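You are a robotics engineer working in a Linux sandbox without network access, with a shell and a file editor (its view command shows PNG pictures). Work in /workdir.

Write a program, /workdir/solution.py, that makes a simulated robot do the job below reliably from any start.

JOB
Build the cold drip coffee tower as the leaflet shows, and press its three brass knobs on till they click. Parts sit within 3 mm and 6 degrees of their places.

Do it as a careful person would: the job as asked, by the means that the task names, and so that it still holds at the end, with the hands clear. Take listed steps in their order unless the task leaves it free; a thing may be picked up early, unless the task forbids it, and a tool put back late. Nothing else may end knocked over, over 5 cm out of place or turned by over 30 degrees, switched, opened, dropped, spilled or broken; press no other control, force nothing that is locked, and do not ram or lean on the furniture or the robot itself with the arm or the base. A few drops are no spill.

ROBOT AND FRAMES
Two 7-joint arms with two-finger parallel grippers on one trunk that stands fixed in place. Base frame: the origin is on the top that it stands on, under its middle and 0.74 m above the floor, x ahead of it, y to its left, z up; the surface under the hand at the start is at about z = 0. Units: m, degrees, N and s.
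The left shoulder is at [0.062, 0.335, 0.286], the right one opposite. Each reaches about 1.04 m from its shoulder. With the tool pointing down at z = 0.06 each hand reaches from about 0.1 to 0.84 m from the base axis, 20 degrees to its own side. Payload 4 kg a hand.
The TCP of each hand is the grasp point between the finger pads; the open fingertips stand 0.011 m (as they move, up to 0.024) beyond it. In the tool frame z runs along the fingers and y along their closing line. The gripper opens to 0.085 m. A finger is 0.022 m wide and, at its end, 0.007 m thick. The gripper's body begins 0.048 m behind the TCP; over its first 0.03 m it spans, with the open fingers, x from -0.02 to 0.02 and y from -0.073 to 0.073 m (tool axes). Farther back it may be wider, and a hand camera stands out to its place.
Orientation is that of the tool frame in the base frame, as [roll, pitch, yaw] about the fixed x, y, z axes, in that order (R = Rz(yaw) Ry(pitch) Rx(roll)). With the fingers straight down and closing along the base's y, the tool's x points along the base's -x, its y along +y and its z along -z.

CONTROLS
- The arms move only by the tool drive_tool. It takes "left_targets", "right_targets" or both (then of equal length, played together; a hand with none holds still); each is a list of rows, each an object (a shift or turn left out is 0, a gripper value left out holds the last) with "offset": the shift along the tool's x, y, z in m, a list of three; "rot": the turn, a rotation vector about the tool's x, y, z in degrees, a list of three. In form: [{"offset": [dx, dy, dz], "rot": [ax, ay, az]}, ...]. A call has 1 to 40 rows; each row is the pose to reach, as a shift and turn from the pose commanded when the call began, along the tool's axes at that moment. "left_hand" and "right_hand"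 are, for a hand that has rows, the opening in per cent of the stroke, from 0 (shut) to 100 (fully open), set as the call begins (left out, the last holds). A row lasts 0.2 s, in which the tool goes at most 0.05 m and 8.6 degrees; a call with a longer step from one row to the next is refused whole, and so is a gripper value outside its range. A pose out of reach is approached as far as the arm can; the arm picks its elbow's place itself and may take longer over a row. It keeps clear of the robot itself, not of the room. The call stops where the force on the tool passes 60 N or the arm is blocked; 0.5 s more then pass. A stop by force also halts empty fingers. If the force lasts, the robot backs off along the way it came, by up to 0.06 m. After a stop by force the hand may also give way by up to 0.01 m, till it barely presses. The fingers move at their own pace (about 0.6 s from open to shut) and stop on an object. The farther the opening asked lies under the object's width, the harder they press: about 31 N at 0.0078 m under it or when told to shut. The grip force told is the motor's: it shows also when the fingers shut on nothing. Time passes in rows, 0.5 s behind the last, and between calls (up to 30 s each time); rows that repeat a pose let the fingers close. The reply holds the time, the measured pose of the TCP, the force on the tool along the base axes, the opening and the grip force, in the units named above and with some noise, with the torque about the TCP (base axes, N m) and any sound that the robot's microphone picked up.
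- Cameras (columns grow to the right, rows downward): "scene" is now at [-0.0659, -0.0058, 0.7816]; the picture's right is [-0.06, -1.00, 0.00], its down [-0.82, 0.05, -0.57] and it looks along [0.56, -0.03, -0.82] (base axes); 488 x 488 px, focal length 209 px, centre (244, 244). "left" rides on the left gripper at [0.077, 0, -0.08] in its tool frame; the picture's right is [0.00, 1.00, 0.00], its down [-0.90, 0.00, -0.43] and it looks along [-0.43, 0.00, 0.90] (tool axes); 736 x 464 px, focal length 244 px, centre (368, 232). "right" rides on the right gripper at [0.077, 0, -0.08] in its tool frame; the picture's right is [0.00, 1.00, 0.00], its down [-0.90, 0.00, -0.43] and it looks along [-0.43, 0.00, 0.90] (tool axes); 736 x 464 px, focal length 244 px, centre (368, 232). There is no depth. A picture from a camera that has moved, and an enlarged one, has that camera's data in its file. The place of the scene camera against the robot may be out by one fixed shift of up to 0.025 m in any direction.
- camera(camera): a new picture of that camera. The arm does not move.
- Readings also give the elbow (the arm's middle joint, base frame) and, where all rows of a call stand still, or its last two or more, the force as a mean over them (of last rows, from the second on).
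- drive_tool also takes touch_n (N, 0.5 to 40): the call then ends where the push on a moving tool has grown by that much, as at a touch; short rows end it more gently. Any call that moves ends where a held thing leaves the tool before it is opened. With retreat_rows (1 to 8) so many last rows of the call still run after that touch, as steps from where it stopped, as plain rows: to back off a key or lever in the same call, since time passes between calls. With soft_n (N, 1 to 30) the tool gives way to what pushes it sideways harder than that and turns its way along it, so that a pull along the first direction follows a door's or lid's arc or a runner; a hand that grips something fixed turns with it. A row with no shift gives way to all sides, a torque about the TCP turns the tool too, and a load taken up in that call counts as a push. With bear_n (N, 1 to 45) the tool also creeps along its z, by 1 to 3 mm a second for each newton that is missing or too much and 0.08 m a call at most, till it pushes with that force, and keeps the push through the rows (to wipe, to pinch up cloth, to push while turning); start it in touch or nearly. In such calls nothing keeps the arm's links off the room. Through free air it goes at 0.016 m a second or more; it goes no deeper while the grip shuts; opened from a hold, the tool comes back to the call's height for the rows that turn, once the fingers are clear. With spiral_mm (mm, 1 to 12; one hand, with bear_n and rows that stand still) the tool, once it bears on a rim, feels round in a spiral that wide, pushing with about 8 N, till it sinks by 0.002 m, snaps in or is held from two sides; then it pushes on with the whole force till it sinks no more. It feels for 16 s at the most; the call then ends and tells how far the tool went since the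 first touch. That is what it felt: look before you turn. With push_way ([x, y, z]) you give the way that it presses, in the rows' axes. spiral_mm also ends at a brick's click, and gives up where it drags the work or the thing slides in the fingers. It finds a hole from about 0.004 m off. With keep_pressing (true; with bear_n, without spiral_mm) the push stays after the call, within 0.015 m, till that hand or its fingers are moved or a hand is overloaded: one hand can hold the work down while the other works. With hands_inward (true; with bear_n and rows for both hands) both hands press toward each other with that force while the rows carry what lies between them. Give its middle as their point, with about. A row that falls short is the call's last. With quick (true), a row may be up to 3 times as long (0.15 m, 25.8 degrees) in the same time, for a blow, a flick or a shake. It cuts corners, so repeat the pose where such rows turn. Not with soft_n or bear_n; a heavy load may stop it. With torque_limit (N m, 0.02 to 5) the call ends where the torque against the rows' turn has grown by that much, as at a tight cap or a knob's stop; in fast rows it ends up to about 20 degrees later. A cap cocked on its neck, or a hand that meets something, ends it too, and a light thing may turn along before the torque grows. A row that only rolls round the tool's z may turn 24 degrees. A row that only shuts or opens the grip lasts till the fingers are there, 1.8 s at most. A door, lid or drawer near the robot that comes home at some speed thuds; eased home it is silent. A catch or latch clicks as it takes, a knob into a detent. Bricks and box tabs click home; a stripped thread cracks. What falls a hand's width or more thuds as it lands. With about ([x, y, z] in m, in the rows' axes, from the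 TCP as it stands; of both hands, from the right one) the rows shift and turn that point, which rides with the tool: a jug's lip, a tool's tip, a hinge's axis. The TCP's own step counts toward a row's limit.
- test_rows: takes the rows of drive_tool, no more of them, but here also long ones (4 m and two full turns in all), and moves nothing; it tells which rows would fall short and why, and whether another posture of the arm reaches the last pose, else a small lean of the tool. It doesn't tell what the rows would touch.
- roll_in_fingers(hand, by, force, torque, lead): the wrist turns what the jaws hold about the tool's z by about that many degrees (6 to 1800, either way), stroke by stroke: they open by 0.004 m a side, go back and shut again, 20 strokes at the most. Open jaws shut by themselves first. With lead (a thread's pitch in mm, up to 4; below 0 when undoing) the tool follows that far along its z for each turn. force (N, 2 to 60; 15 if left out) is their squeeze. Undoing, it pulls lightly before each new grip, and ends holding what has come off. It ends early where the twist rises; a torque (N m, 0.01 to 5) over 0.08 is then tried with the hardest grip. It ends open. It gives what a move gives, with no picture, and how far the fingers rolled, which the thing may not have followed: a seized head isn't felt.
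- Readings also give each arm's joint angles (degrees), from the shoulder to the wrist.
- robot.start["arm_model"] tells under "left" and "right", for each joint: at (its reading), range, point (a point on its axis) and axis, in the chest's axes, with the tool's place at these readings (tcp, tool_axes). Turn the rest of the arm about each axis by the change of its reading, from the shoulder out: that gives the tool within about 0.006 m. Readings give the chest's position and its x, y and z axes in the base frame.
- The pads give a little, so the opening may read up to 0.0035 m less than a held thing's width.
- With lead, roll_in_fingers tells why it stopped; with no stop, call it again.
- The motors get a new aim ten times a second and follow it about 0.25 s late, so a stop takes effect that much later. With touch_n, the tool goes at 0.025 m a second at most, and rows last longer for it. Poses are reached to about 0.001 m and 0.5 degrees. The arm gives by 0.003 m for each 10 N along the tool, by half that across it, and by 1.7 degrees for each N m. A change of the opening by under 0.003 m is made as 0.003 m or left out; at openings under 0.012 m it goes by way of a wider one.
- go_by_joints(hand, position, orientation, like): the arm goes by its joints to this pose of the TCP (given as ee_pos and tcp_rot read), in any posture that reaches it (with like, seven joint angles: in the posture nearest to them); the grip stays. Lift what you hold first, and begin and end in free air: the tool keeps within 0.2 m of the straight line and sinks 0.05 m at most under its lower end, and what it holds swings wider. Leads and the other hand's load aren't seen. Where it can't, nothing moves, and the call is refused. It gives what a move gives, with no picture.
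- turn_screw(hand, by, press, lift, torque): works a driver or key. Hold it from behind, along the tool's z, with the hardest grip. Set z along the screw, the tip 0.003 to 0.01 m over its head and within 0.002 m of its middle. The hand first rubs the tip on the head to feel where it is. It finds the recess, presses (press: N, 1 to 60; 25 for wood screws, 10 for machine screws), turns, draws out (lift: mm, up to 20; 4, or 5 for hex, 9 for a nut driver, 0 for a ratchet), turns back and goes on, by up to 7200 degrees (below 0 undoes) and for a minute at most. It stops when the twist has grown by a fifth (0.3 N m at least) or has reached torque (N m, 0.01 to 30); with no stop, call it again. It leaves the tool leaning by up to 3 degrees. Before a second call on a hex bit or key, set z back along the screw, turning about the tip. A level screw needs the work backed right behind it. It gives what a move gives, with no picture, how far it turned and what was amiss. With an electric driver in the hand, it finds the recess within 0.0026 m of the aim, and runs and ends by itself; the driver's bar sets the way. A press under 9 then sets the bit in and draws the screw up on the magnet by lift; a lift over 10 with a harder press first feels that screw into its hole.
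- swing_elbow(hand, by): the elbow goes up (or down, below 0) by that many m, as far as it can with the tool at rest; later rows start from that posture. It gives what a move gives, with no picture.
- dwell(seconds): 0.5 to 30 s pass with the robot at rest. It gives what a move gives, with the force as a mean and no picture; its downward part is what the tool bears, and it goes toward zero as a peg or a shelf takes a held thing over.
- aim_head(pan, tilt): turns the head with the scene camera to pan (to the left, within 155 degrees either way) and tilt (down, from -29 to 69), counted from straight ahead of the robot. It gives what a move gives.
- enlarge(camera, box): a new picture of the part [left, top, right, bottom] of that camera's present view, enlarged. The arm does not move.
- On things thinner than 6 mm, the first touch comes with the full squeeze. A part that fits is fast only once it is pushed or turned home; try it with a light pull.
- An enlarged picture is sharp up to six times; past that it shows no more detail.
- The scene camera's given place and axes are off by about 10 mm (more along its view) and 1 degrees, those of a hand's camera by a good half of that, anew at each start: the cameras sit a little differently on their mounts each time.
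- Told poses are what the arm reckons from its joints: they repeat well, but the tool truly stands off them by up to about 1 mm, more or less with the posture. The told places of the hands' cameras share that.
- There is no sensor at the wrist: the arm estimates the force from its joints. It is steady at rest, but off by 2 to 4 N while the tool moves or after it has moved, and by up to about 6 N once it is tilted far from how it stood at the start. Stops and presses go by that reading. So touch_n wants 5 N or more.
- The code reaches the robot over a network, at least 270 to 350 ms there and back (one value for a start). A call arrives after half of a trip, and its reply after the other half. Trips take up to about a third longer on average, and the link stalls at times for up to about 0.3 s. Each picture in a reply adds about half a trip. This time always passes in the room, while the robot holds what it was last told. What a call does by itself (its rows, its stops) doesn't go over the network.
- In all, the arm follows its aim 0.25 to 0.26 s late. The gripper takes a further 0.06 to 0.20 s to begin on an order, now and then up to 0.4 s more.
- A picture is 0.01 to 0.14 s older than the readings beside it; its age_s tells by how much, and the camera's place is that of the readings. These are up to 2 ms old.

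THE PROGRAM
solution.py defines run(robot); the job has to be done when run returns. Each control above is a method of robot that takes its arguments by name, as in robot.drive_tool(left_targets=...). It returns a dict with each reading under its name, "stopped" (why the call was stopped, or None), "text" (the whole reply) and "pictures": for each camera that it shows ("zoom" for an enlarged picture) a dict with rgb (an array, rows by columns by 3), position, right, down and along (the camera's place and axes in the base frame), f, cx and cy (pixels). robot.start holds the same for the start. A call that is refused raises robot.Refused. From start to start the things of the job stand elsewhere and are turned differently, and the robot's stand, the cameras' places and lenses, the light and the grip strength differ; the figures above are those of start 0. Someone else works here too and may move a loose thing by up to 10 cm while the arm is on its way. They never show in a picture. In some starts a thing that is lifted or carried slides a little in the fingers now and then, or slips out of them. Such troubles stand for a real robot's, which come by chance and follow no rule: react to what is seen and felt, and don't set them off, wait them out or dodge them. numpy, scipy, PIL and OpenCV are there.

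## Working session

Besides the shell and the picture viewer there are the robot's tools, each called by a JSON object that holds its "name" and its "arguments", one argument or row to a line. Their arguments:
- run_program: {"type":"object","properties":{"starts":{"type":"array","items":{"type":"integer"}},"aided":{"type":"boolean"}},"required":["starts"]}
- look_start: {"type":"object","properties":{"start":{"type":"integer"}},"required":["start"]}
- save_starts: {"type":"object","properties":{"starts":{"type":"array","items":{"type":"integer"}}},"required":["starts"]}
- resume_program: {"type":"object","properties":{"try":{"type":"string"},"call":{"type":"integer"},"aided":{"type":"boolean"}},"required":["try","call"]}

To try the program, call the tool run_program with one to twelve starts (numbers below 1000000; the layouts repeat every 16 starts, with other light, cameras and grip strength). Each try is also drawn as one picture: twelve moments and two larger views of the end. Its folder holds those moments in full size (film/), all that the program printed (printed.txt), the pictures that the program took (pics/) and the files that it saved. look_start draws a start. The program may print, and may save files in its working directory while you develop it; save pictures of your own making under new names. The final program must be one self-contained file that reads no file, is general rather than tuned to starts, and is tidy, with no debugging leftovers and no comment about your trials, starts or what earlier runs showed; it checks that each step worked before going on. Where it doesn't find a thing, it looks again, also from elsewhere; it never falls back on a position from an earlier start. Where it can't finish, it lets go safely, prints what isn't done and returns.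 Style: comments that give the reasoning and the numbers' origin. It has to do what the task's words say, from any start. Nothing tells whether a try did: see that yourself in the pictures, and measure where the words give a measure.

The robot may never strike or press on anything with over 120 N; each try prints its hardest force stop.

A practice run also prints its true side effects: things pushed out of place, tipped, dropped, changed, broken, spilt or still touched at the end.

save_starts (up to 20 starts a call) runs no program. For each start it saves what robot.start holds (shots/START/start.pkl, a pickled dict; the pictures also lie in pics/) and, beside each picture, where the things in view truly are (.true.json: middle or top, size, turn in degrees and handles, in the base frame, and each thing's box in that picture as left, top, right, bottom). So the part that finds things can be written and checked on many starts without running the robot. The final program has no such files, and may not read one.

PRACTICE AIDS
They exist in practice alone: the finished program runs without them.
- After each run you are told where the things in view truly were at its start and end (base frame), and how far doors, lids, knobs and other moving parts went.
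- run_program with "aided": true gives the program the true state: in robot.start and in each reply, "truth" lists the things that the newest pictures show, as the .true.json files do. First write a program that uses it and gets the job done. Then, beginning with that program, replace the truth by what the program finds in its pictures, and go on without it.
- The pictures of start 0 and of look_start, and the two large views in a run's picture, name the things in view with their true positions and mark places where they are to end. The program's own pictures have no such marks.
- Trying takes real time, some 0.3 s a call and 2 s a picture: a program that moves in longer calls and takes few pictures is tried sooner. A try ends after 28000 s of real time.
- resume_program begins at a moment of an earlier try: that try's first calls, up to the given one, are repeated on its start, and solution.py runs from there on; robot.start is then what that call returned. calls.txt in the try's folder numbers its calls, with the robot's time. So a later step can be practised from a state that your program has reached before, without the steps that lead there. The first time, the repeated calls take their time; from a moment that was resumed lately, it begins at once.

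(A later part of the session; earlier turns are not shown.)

View /workdir/runs/013_start33/film.png

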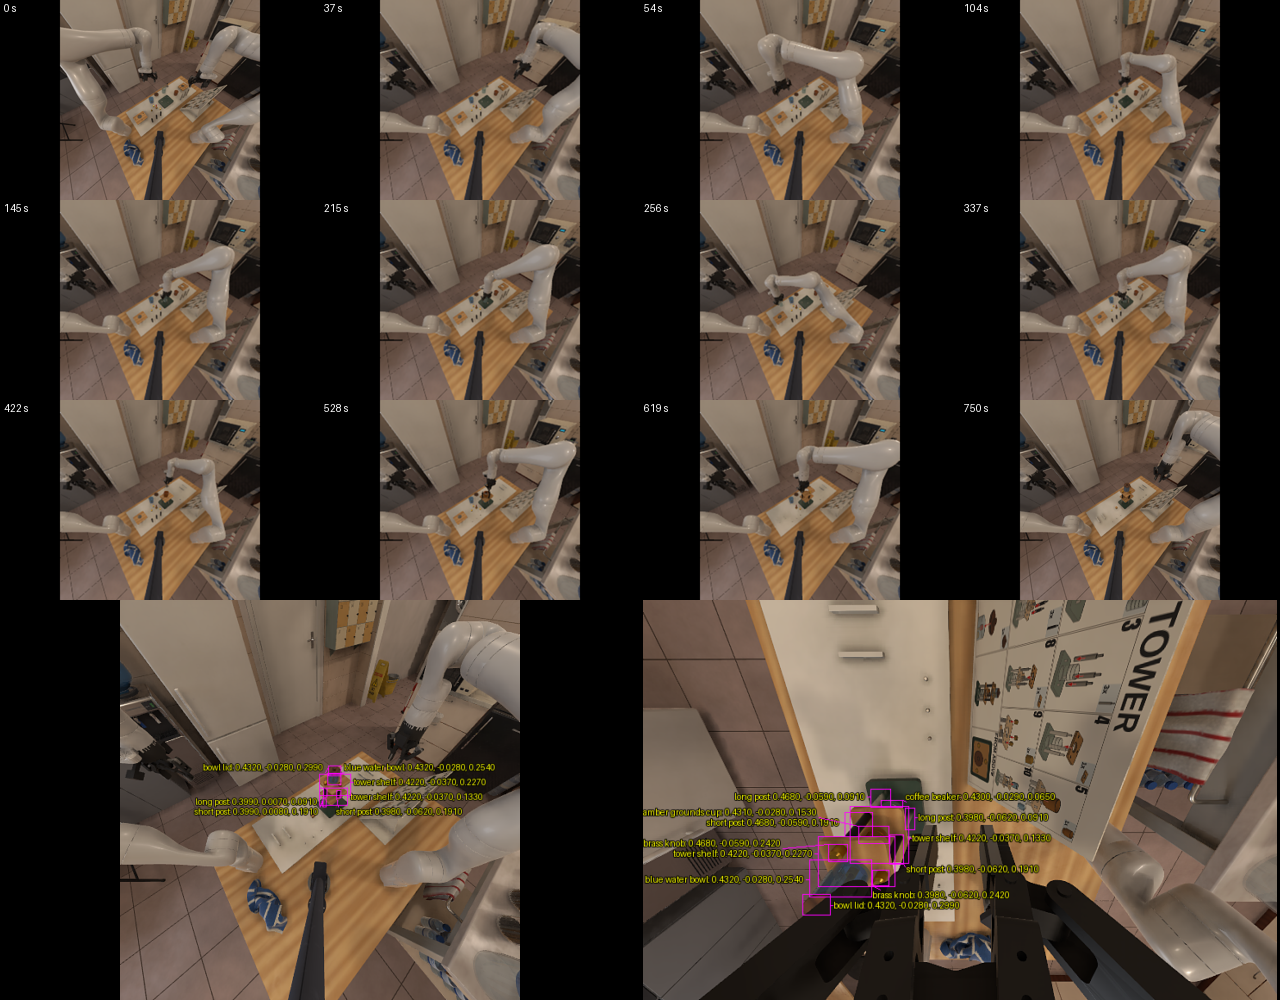

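```bash
cd /workdir && sed -n '1,175p' runs/013_start33/log.txt | cut -c1-230
```

```text
[   6.1]   #1 drive 0 {} -> [ 384.1 -252.   354. ] F [0.0, 0.1, -0.1] w 85.3 q [124 -30  76  96  29  91 131] ez 0.65 
[   7.3]   #2 drive 2 {} -> [ 384.2 -252.5  390.7] F [-0.3, -2.0, -1.4] w 85.3 q [124 -29  75  90  28  97 132] ez 0.66 
[  17.8]   #3 go_by 0 {'position': [0.4, -0.3, 0.4], 'like': [11, 10, 0, 80, 0, 90, -56], 'orientation': [180.0, 0.0, -45.0]} -> [ 429.7 -260.4  390. ] F [1.0, -1.0, 0.4] w 85.3 q [ 12   8   2  82   0  90 -55] ez 0.7 
[  19.9]   #4 drive 5 {} -> [ 430.8 -259.1  390.1] F [0.8, -1.6, 0.2] w 85.3 q [ 12   9   1  82   0  90 -56] ez 0.7 
[  19.9] ['stopped', 'text', '1.00 times; it has an f, cx and cy of its own', 'truth', 'pictures'] 1.00 times; it has an f, cx and cy of its own {'position': array([ 0.5, -0.3,  0.5]), 'right': array([-0.7, -0.7,  0. ]), 'down': a
[  19.9] SEARCH base [1] 4.6s 
          0.86 base [428.5 -37.3  21.9] tilt 1.1 
[  29.4]   #6 drive 17 {} -> [457.4  -2.1 336.9] F [0.1, -0.5, -0.4] w 85.3 q [ 28  30 -23  62  11  89  -2] ez 0.65 
[  33.2]   #8 drive 11 {} -> [ 615.1 -158.3  341. ] F [0.6, -1.5, 0.5] w 85.3 q [ 10  41 -19  43  12  97  21] ez 0.61 
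[  36.7]   #10 drive 10 {} -> [ 529.  -299.6  338.2] F [-0.1, -0.1, 1.2] w 85.3 q [ -9  23 -20  73   8  85  35] ez 0.67 
[  38.8]   #13 drive 1 {} -> [ 513.4 -284.2  338.4] F [1.3, -2.0, -0.2] w 85.3 q [ -8  21 -20  76   7  84  33] ez 0.68 
[  42.7]   #15 drive 12 {} -> [ 345.  -114.8  334.9] F [1.9, -1.7, -0.6] w 85.3 q [ 12   8 -30  93   4  79   3] ez 0.7 
[  44.8]   #18 drive 1 {} -> [ 360.6 -130.6  334.4] F [-0.1, 0.3, -0.3] w 85.3 q [  9   9 -28  93   4  79   7] ez 0.7 
[  48.9]   #20 drive 13 {} -> [162.   69.4 331.6] F [0.4, -2.3, -0.5] w 85.3 q [ 45  19 -42  84  13  82 -43] ez 0.69 
[  51.0]   #23 drive 1 {} -> [177.7  53.7 331.9] F [-0.4, -0.1, -1.3] w 85.3 q [ 42  17 -42  86  11  81 -39] ez 0.69 
[  54.3]   #25 drive 9 {} -> [304.6 153.9 335.1] F [0.4, -0.8, -1.7] w 85.3 q [ 47  37 -36  55  21  93 -31] ez 0.62 
[  59.7]   #27 drive 17 {} -> [429.5 -35.1 180.5] F [0.3, 0.1, -0.2] w 85.3 q [  5  42 -58  91  38  69  59] ez 0.6 
[  64.7]   #29 drive 17 {} -> [429.8 -34.6 179.8] F [-0.4, -1.4, -0.6] w 85.3 q [ 17  34 -35  92  22  61 -18] ez 0.64 
[  69.7]   #31 drive 17 {} -> [429.5 -35.4 179.9] F [0.4, -0.8, -1.2] w 85.3 q [ 30  30 -13  92   7  59 -95] ez 0.65 
[  69.7] SEARCH shelf [2, 3, 4, 7, 10, 13] 6.2s 
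          0.85 shelf [199.3 220.8  27. ] tilt 0.1 err [-0.7 -0.2  0. ] true tilt 0 
          0.84 shelf [ 684.  -262.5   27.5] tilt 0.2 err [-1.   0.5  0.5] true tilt 0
[  69.7] SEARCH bowl [2, 3, 4, 7, 10, 13] 2.5s 
          0.89 bowl [409.6 134.2  46. ] tilt 0.2 err [-0.4  0.2  0. ] true tilt 0
[  69.7] SEARCH cup [2, 3, 4, 7, 10, 13] 3.9s 
          0.88 cup [ 551.3 -156.8   38.4] tilt 0.2 err [-0.7  0.2 -0.6] true tilt 0
[  69.7] SEARCH lid [2, 3, 4, 7, 10, 13] 3.1s 
          0.84 lid [522.7  90.6  22.7] tilt 0.8 err [-0.3 -0.4  0.7] true tilt 0
[  69.7] SEARCH needle [2, 3, 4, 7, 10, 13] 0.5s 
          0.76 needle [335.  67.  44.] tilt 0.7 err [-1.  0. -1.] true tilt 0
[  69.7] SEARCH short post [2, 3, 4, 7, 10, 13] 3.4s 
          0.83 short post [250.5  10.2  61.5] tilt 0.3 err [-0.5 -0.8  0.5] true tilt 0 
          0.82 short post [172.5  87.7  61. ] tilt 0.5 err [-0.5 -0.3  0. ] true tilt 0 
          0.81 short post [211.6  49.   61.4] tilt 0.4 err [-0.4 -1.   0.4] true tilt 0
[  69.7] SEARCH knob [2, 3, 4, 7, 10, 13] 0.9s 
          0.86 knob [322.6  21.5  18. ] tilt 0.5 err [-0.4 -0.5 -0. ] true tilt 0 
          0.84 knob [350.8 102.2  17.8] tilt 0.0 err [ 54.8 -13.8  -0.2] true tilt 0 
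          0.81 knob [294.9 115.6  17.6] tilt 0.5 err [-1.1 -0.4 -0.4] true tilt 0
[  69.7] SEARCH sieve [2, 3, 4, 7, 10, 13] 3.8s 
          0.90 sieve [685.1 -40.7  36.8] tilt 0.6 err [-0.9  0.3 -0.2] true tilt 0
[  69.7] SEARCH long post [2, 3, 4, 7, 10, 13] 5.4s 
          0.83 long post [ 554.8 -293.2   71.1] tilt 0.3 err [-0.2 -0.2  0.1] true tilt 0 
          0.80 long post [ 477.  -215.5   71.3] tilt 0.2 err [0.  0.5 0.3] true tilt 0 
          0.77 long post [ 515.9 -254.4   71. ] tilt 0.2 err [-0.1 -0.4 -0. ] true tilt 0
[  69.7] SEARCH beaker [2, 3, 4, 7, 10, 13] 5.9s 
          0.74 beaker [577.4  -1.9  51.6] tilt 0.1 err [-0.6  0.1  1.6] true tilt 0
[  69.7] CAL [ 1.3  1.7 -0.2] [-0.3 -2.8  0.9] [161.6 146.3 127.7] [437.9 -28.4   8. ] 135.09338623514373 clutter 480 bare 401
[  69.7] ===== beaker 1
[  69.7] PLAN beaker [577.4  -1.9  51.6] tilt 0.1 err [-0.6  0.1  1.6] true tilt 0 cost 0.03 hold 0.0 final True take tilt 0 head -150 leave tilt 0 head -145 0.4s
[ 104.3]   #33 drive 16 {'right_hand': 84.7} -> [577.5  -1.8 148.7] F [-0.2, -1.4, -1.1] w 72.4 q [ 20  52 -28  60  23  73 -16] ez 0.55 
[ 104.3] FIT1 [17] 0.73 moved [-0.3 -0.4 -0.7] beaker [577.1  -2.3  50.9] tilt 0.7 err [-0.9 -0.3  0.9] true tilt 0
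[ 109.5]   #35 drive 19 {'touch_n': 8, 'right_hand': 84.7} -> [577.3  -2.   79.7] F [0.8, -2.0, 1.6] w 72.1 q [ 20  56 -28  65  26  65 -18] ez 0.52 
[ 111.1]   #36 drive 2 {'right_hand': 0.0} -> [577.2  -2.6  79.6] F [0.3, -2.2, 0.7] w 54.0 q [ 19  56 -28  65  26  64 -18] ez 0.52 
[ 114.0]   #37 drive 10 {} -> [437.2 -27.7 119.6] F [0.2, -1.8, -0.5] w 54.0 q [ 19  40 -32  94  25  54 -24] ez 0.61 
[ 114.0] FIT2 [18] 0.72 moved [-0.2 -0.3  1.1] beaker [437. -28.  92.] tilt 1.5 err [-1. -0.  2.] true tilt 0
[ 114.0] FIT3 [18] 0.77 moved [0.  0.3 0. ] base [429.4 -36.6  25. ] tilt 0.3 
[ 116.8]   #39 drive 6 {'touch_n': 8} -> [438.5 -29.8 102.3] F [0.3, -0.7, 0.9] w 54.0 q [ 19  40 -31  96  26  49 -26] ez 0.61 
[ 118.6]   #40 drive 5 {'touch_n': 8} -> [436.8 -27.3  95.1] F [-0.3, -0.9, 0.7] w 54.0 q [ 20  41 -30  97  26  48 -26] ez 0.61 stopped in row 5 : the force on the tool changed by as much as was asked; the comma
[ 136.0]   #41 drive 4 {'bear_n': 10, 'spiral_mm': 4, 'push_way': [-0.0, 0.0, 1.0]} -> [437.2 -25.6  95.2] F [-2.7, -13.0, 9.3] w 54.0 q [ 21  41 -30  95  26  50 -23] ez 0.6 
[ 136.0] elbow: [0.32, -0.238, 0.6041]
right joints allow a turn about the tool's z of: [230.0, -230.0]
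the right tool went since the first touch: [0.0, 0.0018, 0.0001]
chest position: [0.0002, -0.0001, 0.2857]
chest axes: [[1.0, 0.0, 0.0001], [0.0, 1.0, 0.0], [-0.0001, 0.0, 1.0]]
head pan, tilt: [4.5, 58.1]
[ 136.0] LOWER False [-0.2  2.7  2.6]
[ 137.2]   #42 drive 2 {} -> [436.6 -20.4 116.8] F [-0.1, -1.0, -2.4] w 54.0 q [ 20  39 -31  95  25  51 -22] ez 0.61 
[ 138.2]   #43 drive 1 {} -> [438.2 -24.8 119.5] F [0.0, 0.0, -2.2] w 54.0 q [ 20  39 -31  94  25  54 -21] ez 0.61 
[ 140.2]   #44 drive 5 {} -> [436.9 -28.5 118.9] F [0.8, -2.0, -0.9] w 54.0 q [ 20  38 -30  96  24  51 -24] ez 0.62 
[ 140.2] FIT4 [19] 0.71 moved [-0.1 -0.   0.1] beaker [437.2 -28.5  91.4] tilt 0.4 err [-0.8 -0.5  2.4] true tilt 1
[ 140.2] FIT5 [19] 0.78 moved [ 0.1 -0.1  0.1] base [429.5 -36.7  25.1] tilt 0.3 
[ 142.9]   #46 drive 6 {'touch_n': 8} -> [437.9 -28.5 102.3] F [-0.6, -0.8, -0.7] w 54.0 q [ 20  40 -29  97  24  48 -24] ez 0.61 
[ 144.9]   #47 drive 5 {'touch_n': 8} -> [437.2 -27.9  95.1] F [0.2, -1.1, 0.3] w 54.0 q [ 21  40 -28  97  25  47 -26] ez 0.61 stopped in row 5 : the force on the tool changed by as much as was asked; the comma
[ 162.4]   #48 drive 4 {'bear_n': 10, 'spiral_mm': 4, 'push_way': [-0.0, -0.0, 1.0]} -> [432.7 -28.8  95.7] F [14.0, -1.5, 5.3] w 54.0 q [ 22  38 -27 100  27  44 -24] ez 0.62 
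[ 162.4] [0.3031, -0.2391, 0.617]
right joints allow a turn about the tool's z of: [230.0, -230.0]
the right tool went since the first touch: [-0.0046, -0.0009, 0.0007]
chest position: [0.0002, -0.0001, 0.2857]
chest axes: [[1.0, 0.0, 0.0001], [0.0, 1.0, 0.0], [-0.0001, 0.0, 1.0]]
head pan, tilt: [4.5, 58.1]
[ 162.4] LOWER False [-4.7 -0.3  3.2]
[ 163.7]   #49 drive 2 {} -> [423.1 -28.8 111.5] F [2.1, -0.7, -2.0] w 54.0 q [ 21  37 -29  99  24  48 -22] ez 0.62 
[ 164.7]   #50 drive 1 {} -> [433.4 -28.4 119.3] F [-0.2, -1.1, -2.0] w 54.0 q [ 21  36 -28  99  25  48 -23] ez 0.63 
[ 166.7]   #51 drive 5 {} -> [437.1 -28.3 119.1] F [0.1, -1.4, 0.6] w 54.0 q [ 20  38 -28  96  23  50 -23] ez 0.62 
[ 166.7] FIT6 [20] 0.76 moved [-0.2  0.  -0.5] beaker [437.4 -28.1  91.1] tilt 0.2 err [-0.6 -0.1  2.1] true tilt 1
[ 166.7] FIT7 [20] 0.76 moved [-5.7  0.1  0. ] base [423.8 -36.6  25.1] tilt 0.3 
[ 170.0]   #53 drive 7 {'touch_n': 8} -> [431.4 -28.6 102. ] F [0.8, 0.0, -0.2] w 54.0 q [ 21  39 -28  98  24  47 -23] ez 0.62 
[ 171.8]   #54 drive 5 {'touch_n': 8} -> [431.  -28.1  95.2] F [0.7, -0.4, 0.2] w 54.0 q [ 22  39 -27  99  24  46 -24] ez 0.61 stopped in row 5 : the force on the tool changed by as much as was asked; the comma
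[ 189.0]   #55 drive 4 {'bear_n': 10, 'spiral_mm': 4, 'push_way': [-0.0, -0.0, 1.0]} -> [427.7 -29.9  95.4] F [9.1, -0.9, 6.1] w 54.0 q [ 22  38 -26 101  25  43 -22] ez 0.62 
[ 189.0]  [0.2979, -0.2389, 0.621]
right joints allow a turn about the tool's z of: [230.0, -230.0]
the right tool went since the first touch: [-0.004, -0.0017, 0.0005]
chest position: [0.0002, -0.0001, 0.2857]
chest axes: [[1.0, 0.0, 0.0001], [0.0, 1.0, 0.0], [-0.0001, 0.0, 1.0]]
head pan, tilt: [4.5, 58.1]
[ 189.0] LOWER False [-3.9 -1.6  2.4]
[ 190.3]   #56 drive 2 {} -> [421.7 -30.8 113.3] F [0.3, -0.4, -1.3] w 54.0 q [ 21  36 -28 100  23  47 -21] ez 0.63 
[ 191.3]   #57 drive 1 {} -> [427.8 -29.5 118.8] F [-0.7, -0.7, -0.9] w 54.0 q [ 21  36 -28 100  23  46 -21] ez 0.63 
[ 193.1]   #58 drive 5 {} -> [431.6 -28.7 118.9] F [0.2, -1.4, -0.1] w 54.0 q [ 21  36 -27  98  22  48 -22] ez 0.63 
[ 193.1] FIT8 [21] 0.71 moved [ 0.3 -0.1  0.6] beaker [432.4 -28.5  91.6] tilt 0.1 err [-0.6  0.5  2.6] true tilt 1
[ 193.1] FIT9 [21] 0.77 moved [-1.4 -0.5  0. ] base [422.2 -37.1  25. ] tilt 0.3 
[ 195.9]   #60 drive 6 {'touch_n': 8} -> [429.6 -28.8 102.1] F [-0.2, -2.1, -0.3] w 54.0 q [ 22  38 -26  99  23  46 -23] ez 0.62 
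[ 197.9]   #61 drive 5 {'touch_n': 8} -> [430.1 -28.7  95.1] F [-0.8, -0.9, -0.2] w 54.0 q [ 22  38 -26  99  23  45 -23] ez 0.62 stopped in row 5 : the force on the tool changed by as much as was asked; the comma
[ 215.3]   #62 drive 4 {'bear_n': 10, 'spiral_mm': 4, 'push_way': [-0.0, -0.0, 1.0]} -> [425.7 -30.6  95.5] F [12.6, 1.6, 4.3] w 54.0 q [ 23  37 -25 102  24  41 -21] ez 0.62 
[ 215.3]  [0.293, -0.2379, 0.624]
right joints allow a turn about the tool's z of: [230.0, -230.0]
the right tool went since the first touch: [-0.0045, -0.0021, 0.0008]
chest position: [0.0002, -0.0001, 0.2857]
chest axes: [[1.0, 0.0, 0.0001], [0.0, 1.0, 0.0], [-0.0001, 0.0, 1.0]]
head pan, tilt: [4.5, 58.1]
[ 215.3] LOWER False [-3.9 -1.8  3.2]
[ 216.5]   #63 drive 2 {} -> [418.3 -33.1 112.6] F [-0.1, -0.7, -2.1] w 54.0 q [ 22  36 -27 101  22  46 -19] ez 0.63 
[ 217.6]   #64 drive 1 {} -> [425.3 -29.9 118.9] F [-1.3, -0.5, -2.8] w 54.0 q [ 22  35 -26 101  23  45 -20] ez 0.63 
[ 217.6] PRINT beaker: it would not go into its place
[ 221.4]   #65 drive 14 {} -> [356.4 250.1  97.9] F [0.4, -0.5, -0.1] w 54.0 q [ 52  59 -29  56  27  68 -17] ez 0.51 
[ 221.4] FIT10 [22] 0.72 moved [ 0.2  0.3 -0.1] beaker [357.2 251.   70.5] tilt 5.1 err [-0.8 -1.   1.5] true tilt 7
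[ 224.2]   #67 drive 6 {'touch_n': 8} -> [356.8 253.   81.5] F [1.4, -0.5, 0.3] w 54.0 q [ 54  64 -28  46  26  77 -14] ez 0.47 
[ 226.0]   #68 drive 6 {'touch_n': 8} -> [358.2 252.5  80. ] F [0.4, -1.5, 0.7] w 54.0 q [ 54  64 -28  46  25  77 -14] ez 0.47 stopped in row 5 : the force on the tool changed by as much as was asked; the comma
[ 226.0] LOWER True [1.1 0.  2.6]
[ 227.4]   #69 drive 2 {'right_hand': 76.5} -> [357.  252.7  80.3] F [1.3, -1.3, -0.1] w 65.6 q [ 54  64 -28  46  25  77 -14] ez 0.47 
[ 229.2]   #70 drive 5 {} -> [357.3 252.1 141.9] F [0.3, -0.2, -0.7] w 65.6 q [ 54  61 -28  41  24  84 -13] ez 0.49 
[ 233.2]   #71 drive 15 {} -> [425.9 -29.7 259.9] F [0.9, 0.3, 0.0] w 65.6 q [  8  34 -54  82  28  77  67] ez 0.64 
[ 238.0]   #73 drive 17 {} -> [425.6 -29.9 260.6] F [0.3, -1.7, -0.1] w 65.6 q [ 19  28 -32  83  15  73 -12] ez 0.66 
[ 242.9]   #75 drive 17 {} -> [425.3 -29.8 259.9] F [0.2, -0.5, -0.6] w 65.6 q [ 32  25 -12  84   5  72 -94] ez 0.67 
[ 242.9] FIT11 [23, 24, 25] 0.83 moved [-0.1  0.2 -0.5] bowl [409.4 134.4  45.5] tilt 0.3 err [-0.6  0.4 -0.5] true tilt 0
[ 242.9] FIT12 [23, 24, 25] 0.86 moved [ 0.1 -0.1 -0.4] lid [522.8  90.5  22.3] tilt 0.6 err [-0.2 -0.5  0.3] true tilt 0
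[ 242.9] FIT13 [23, 24, 25] 0.74 moved [ 0.   0.4 -0.2] needle [335.1  67.4  43.8] tilt 0.5 err [-0.9  0.4 -1.2] true tilt 0
[ 242.9] FIT14 [23, 24, 25] 0.88 moved [-0.   0.3 -0.1] knob [322.6  21.8  17.8] tilt 0.8 err [-0.4 -0.2 -0.2] true tilt 0
[ 242.9] FIT15 [23, 24, 25] 0.84 moved [-0.   0.3 -0.2] knob [350.8 102.4  17.6] tilt 0.4 err [ 54.8 -13.6  -0.4] true tilt 0
[ 242.9] ===== beaker 1
[ 242.9] PLAN beaker [356.6 251.3  50. ] tilt 0.0 err [-2.4 -1.7  0. ] true tilt 0 cost 0.03 hold 0.0 final True take tilt 0 head -120 leave tilt 0 head -144 0.3s
[ 249.2]   #77 drive 20 {} -> [357.2 250.6 144.9] F [-0.5, -1.1, -0.8] w 65.6 q [ 52  59 -33  46  28  81 -16] ez 0.5 
[ 249.2] FIT16 [26] 0.75 moved [ 0.8  0.4 -0.6] beaker [357.4 251.6  49.4] tilt 1.0 err [-1.6 -1.4 -0.6] true tilt 0
[ 254.2]   #79 drive 18 {'touch_n': 8, 'right_hand': 84.7} -> [357.2 252.   77.2] F [1.0, -0.2, 0.8] w 72.4 q [ 52  63 -31  52  29  72 -17] ez 0.48 
[ 255.8]   #80 drive 2 {'right_hand': 0.0} -> [356.8 251.9  78. ] F [0.8, -0.3, 0.2] w 54.0 q [ 52  63 -31  52  29  72 -17] ez 0.48 
[ 259.7]   #81 drive 15 {} -> [431.1 -28.8 119.5] F [-0.5, -1.4, -0.7] w 54.0 q [ 19  39 -31  95  24  53 -23] ez 0.61 
[ 259.7] FIT17 [27] 0.72 moved [0.7 0.8 2. ] beaker [431.7 -28.1  92.9] tilt 1.5 err [-0.3 -0.1  1.9] true tilt 0
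[ 259.7] FIT18 [27] 0.80 moved [-0.8 -0.1 -0.1] base [421.4 -37.3  25. ] tilt 0.3 
[ 262.6]   #83 drive 6 {'touch_n': 8} -> [428.1 -28.9 101. ] F [-0.5, -0.8, -0.6] w 54.0 q [ 20  39 -30  98  26  48 -25] ez 0.61 
[ 264.6]   #84 drive 5 {'touch_n': 8} -> [428.8 -29.8  93.8] F [-1.0, -0.7, 0.2] w 54.0 q [ 20  40 -29  98  26  48 -25] ez 0.61 stopped in row 5 : the force on the tool changed by as much as was asked; the comma
[ 282.0]   #85 drive 4 {'bear_n': 10, 'spiral_mm': 4, 'push_way': [-0.0, -0.0, 1.0]} -> [426.5 -31.3  93.6] F [6.8, 3.5, 3.3] w 54.0 q [ 20  39 -29 100  26  45 -23] ez 0.62 
[ 282.0] w: [0.309, -0.2459, 0.6151]
right joints allow a turn about the tool's z of: [230.0, -230.0]
the right tool went since the first touch: [-0.0024, -0.0018, 0.0]
chest position: [0.0002, -0.0001, 0.2857]
chest axes: [[1.0, 0.0, 0.0001], [0.0, 1.0, 0.0], [-0.0001, 0.0, 1.0]]
head pan, tilt: [4.5, 58.1]
[ 282.0] LOWER True [-1.9 -1.5  2.1]
[ 284.1]   #86 drive 2 {'right_hand': 76.5} -> [426.6 -31.2  93.6] F [2.0, -0.1, -1.3] w 65.6 q [ 20  39 -29 100  26  45 -23] ez 0.61 
[ 285.9]   #87 drive 5 {} -> [423.6 -33.9 153. ] F [-0.3, -1.2, -1.7] w 65.6 q [ 18  34 -32  96  22  55 -19] ez 0.64 
[ 286.9]   #88 drive 1 {} -> [426.8 -31.3 156.1] F [-0.2, -1.0, -0.7] w 65.6 q [ 18  34 -32  96  22  54 -19] ez 0.64 
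[ 286.9] FIT19 [28] 0.73 moved [-0.9 -1.3  0.1] beaker [428.8 -29.9  65.1] tilt 0.8 err [-1.2 -0.9  0.1] true tilt 0
[ 286.9] ===== long post 2
[ 286.9] PLAN long post [ 554.8 -293.2   71.1] tilt 0.3 err [-0.2 -0.2  0.1] true tilt 0 cost 1.55 hold 0.0 final True take tilt 0 head -180 leave tilt 0 head -134 1.8s
[ 293.4]   #90 drive 13 {'right_hand': 37.6} -> [ 555.7 -292.7  189.8] F [-0.1, 0.0, 0.9] w 32.4 q [ -9  33 -22  86  14  63 -15] ez 0.64 
[ 293.4] FIT20 [29] 0.80 moved [-0.   0.4 -0.5] long post [ 554.8 -292.8   70.6] tilt 0.1 err [-0.2  0.2 -0.4] true tilt 0
[ 299.5]   #92 drive 24 {'touch_n': 8, 'right_hand': 37.6} -> [ 554.7 -292.1  100.3] F [0.0, -1.4, 0.6] w 32.4 q [ -7  40 -19  93  16  50 -18] ez 0.61 
[ 301.1]   #93 drive 2 {'right_hand': 0.0} -> [ 554.8 -292.2  100.8] F [-0.1, -1.3, 0.9] w 15.9 q [ -7  40 -19  93  16  50 -18] ez 0.61 
[ 306.0]   #94 drive 20 {} -> [397.3 -62.4 155.8] F [0.0, -0.2, 0.2] w 15.9 q [ 14  31 -35 102  21  54 -12] ez 0.65 
[ 306.0] FIT21 [30] 0.74 moved [-0.7 -1.1 -0.4] long post [396.5 -63.4 125.1] tilt 0.1 err [-1.5 -0.4 -0.9] true tilt 0
[ 306.0] FIT22 [30] 0.86 moved [ 0.1 -0.1 -0. ] base [421.4 -37.4  25. ] tilt 0.2 
[ 308.7]   #96 drive 5 {'touch_n': 8} -> [398.9 -60.9 140.7] F [-0.4, -0.9, 0.1] w 15.9 q [ 15  32 -34 102  22  52 -12] ez 0.64 
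[ 311.3]   #97 drive 8 {'touch_n': 8} -> [398.2 -61.1 121. ] F [0.2, -1.1, 0.9] w 15.9 q [ 16  34 -32 104  23  49 -14] ez 0.64 stopped in row 8 : the force on the tool changed by as much as was asked; the comma
[ 311.3] LOWER True [-0.6 -0.1 -0.1]
[ 312.7]   #98 drive 2 {'right_hand': 29.4} -> [398.2 -61.1 120.9] F [0.0, -1.0, 0.5] w 25.6 q [ 16  34 -32 104  23  49 -14] ez 0.64 
[ 314.7]   #99 drive 6 {} -> [398.7 -61.2 208.2] F [-0.2, -1.6, -2.5] w 25.6 q [ 14  27 -36  96  17  63  -8] ez 0.66 
[ 314.7] FIT23 [31] 0.73 moved [-0.8 -0.3 -0.5] long post [397.1 -62.3  90. ] tilt 0.1 err [-0.9 -0.3 -1. ] true tilt 0
[ 314.7] ===== long post 3
[ 314.7] PLAN long post [ 515.9 -254.4   71. ] tilt 0.2 err [-0.1 -0.4 -0. ] true tilt 0 cost 0.89 hold 0.0 final True take tilt 0 head 170 leave tilt 0 head 136 0.6s
[ 319.4]   #101 drive 13 {} -> [ 515.6 -254.7  188. ] F [-0.2, 0.0, -0.9] w 25.6 q [ -4  29 -19  93  10  60 -29] ez 0.65 
[ 319.4] FIT24 [32] 0.85 moved [ 0.2  0.4 -0.2] long post [ 516.1 -254.    70.7] tilt 0.2 err [ 0.1  0.  -0.3] true tilt 0
[ 325.4]   #103 drive 23 {'touch_n': 8, 'right_hand': 37.6} -> [ 515.9 -254.   101.1] F [-0.2, -1.7, 0.8] w 32.4 q [ -1  36 -16 100  14  46 -32] ez 0.63 
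[ 327.0]   #104 drive 2 {'right_hand': 0.0} -> [ 515.6 -253.9  100.8] F [-0.1, -1.4, 0.6] w 15.6 q [ -1  36 -16 100  14  46 -32] ez 0.63 
[ 332.1]   #105 drive 21 {} -> [399.    7.1 156.4] F [-0.2, -2.1, -0.5] w 15.6 q [ 34  33 -16  93  10  56 -97] ez 0.64 
[ 332.1] FIT25 [33] 0.73 moved [-0.6  0.8 -1. ] long post [398.3   7.9 125.3] tilt 0.5 err [-0.7 -0.1 -0.7] true tilt 1
```

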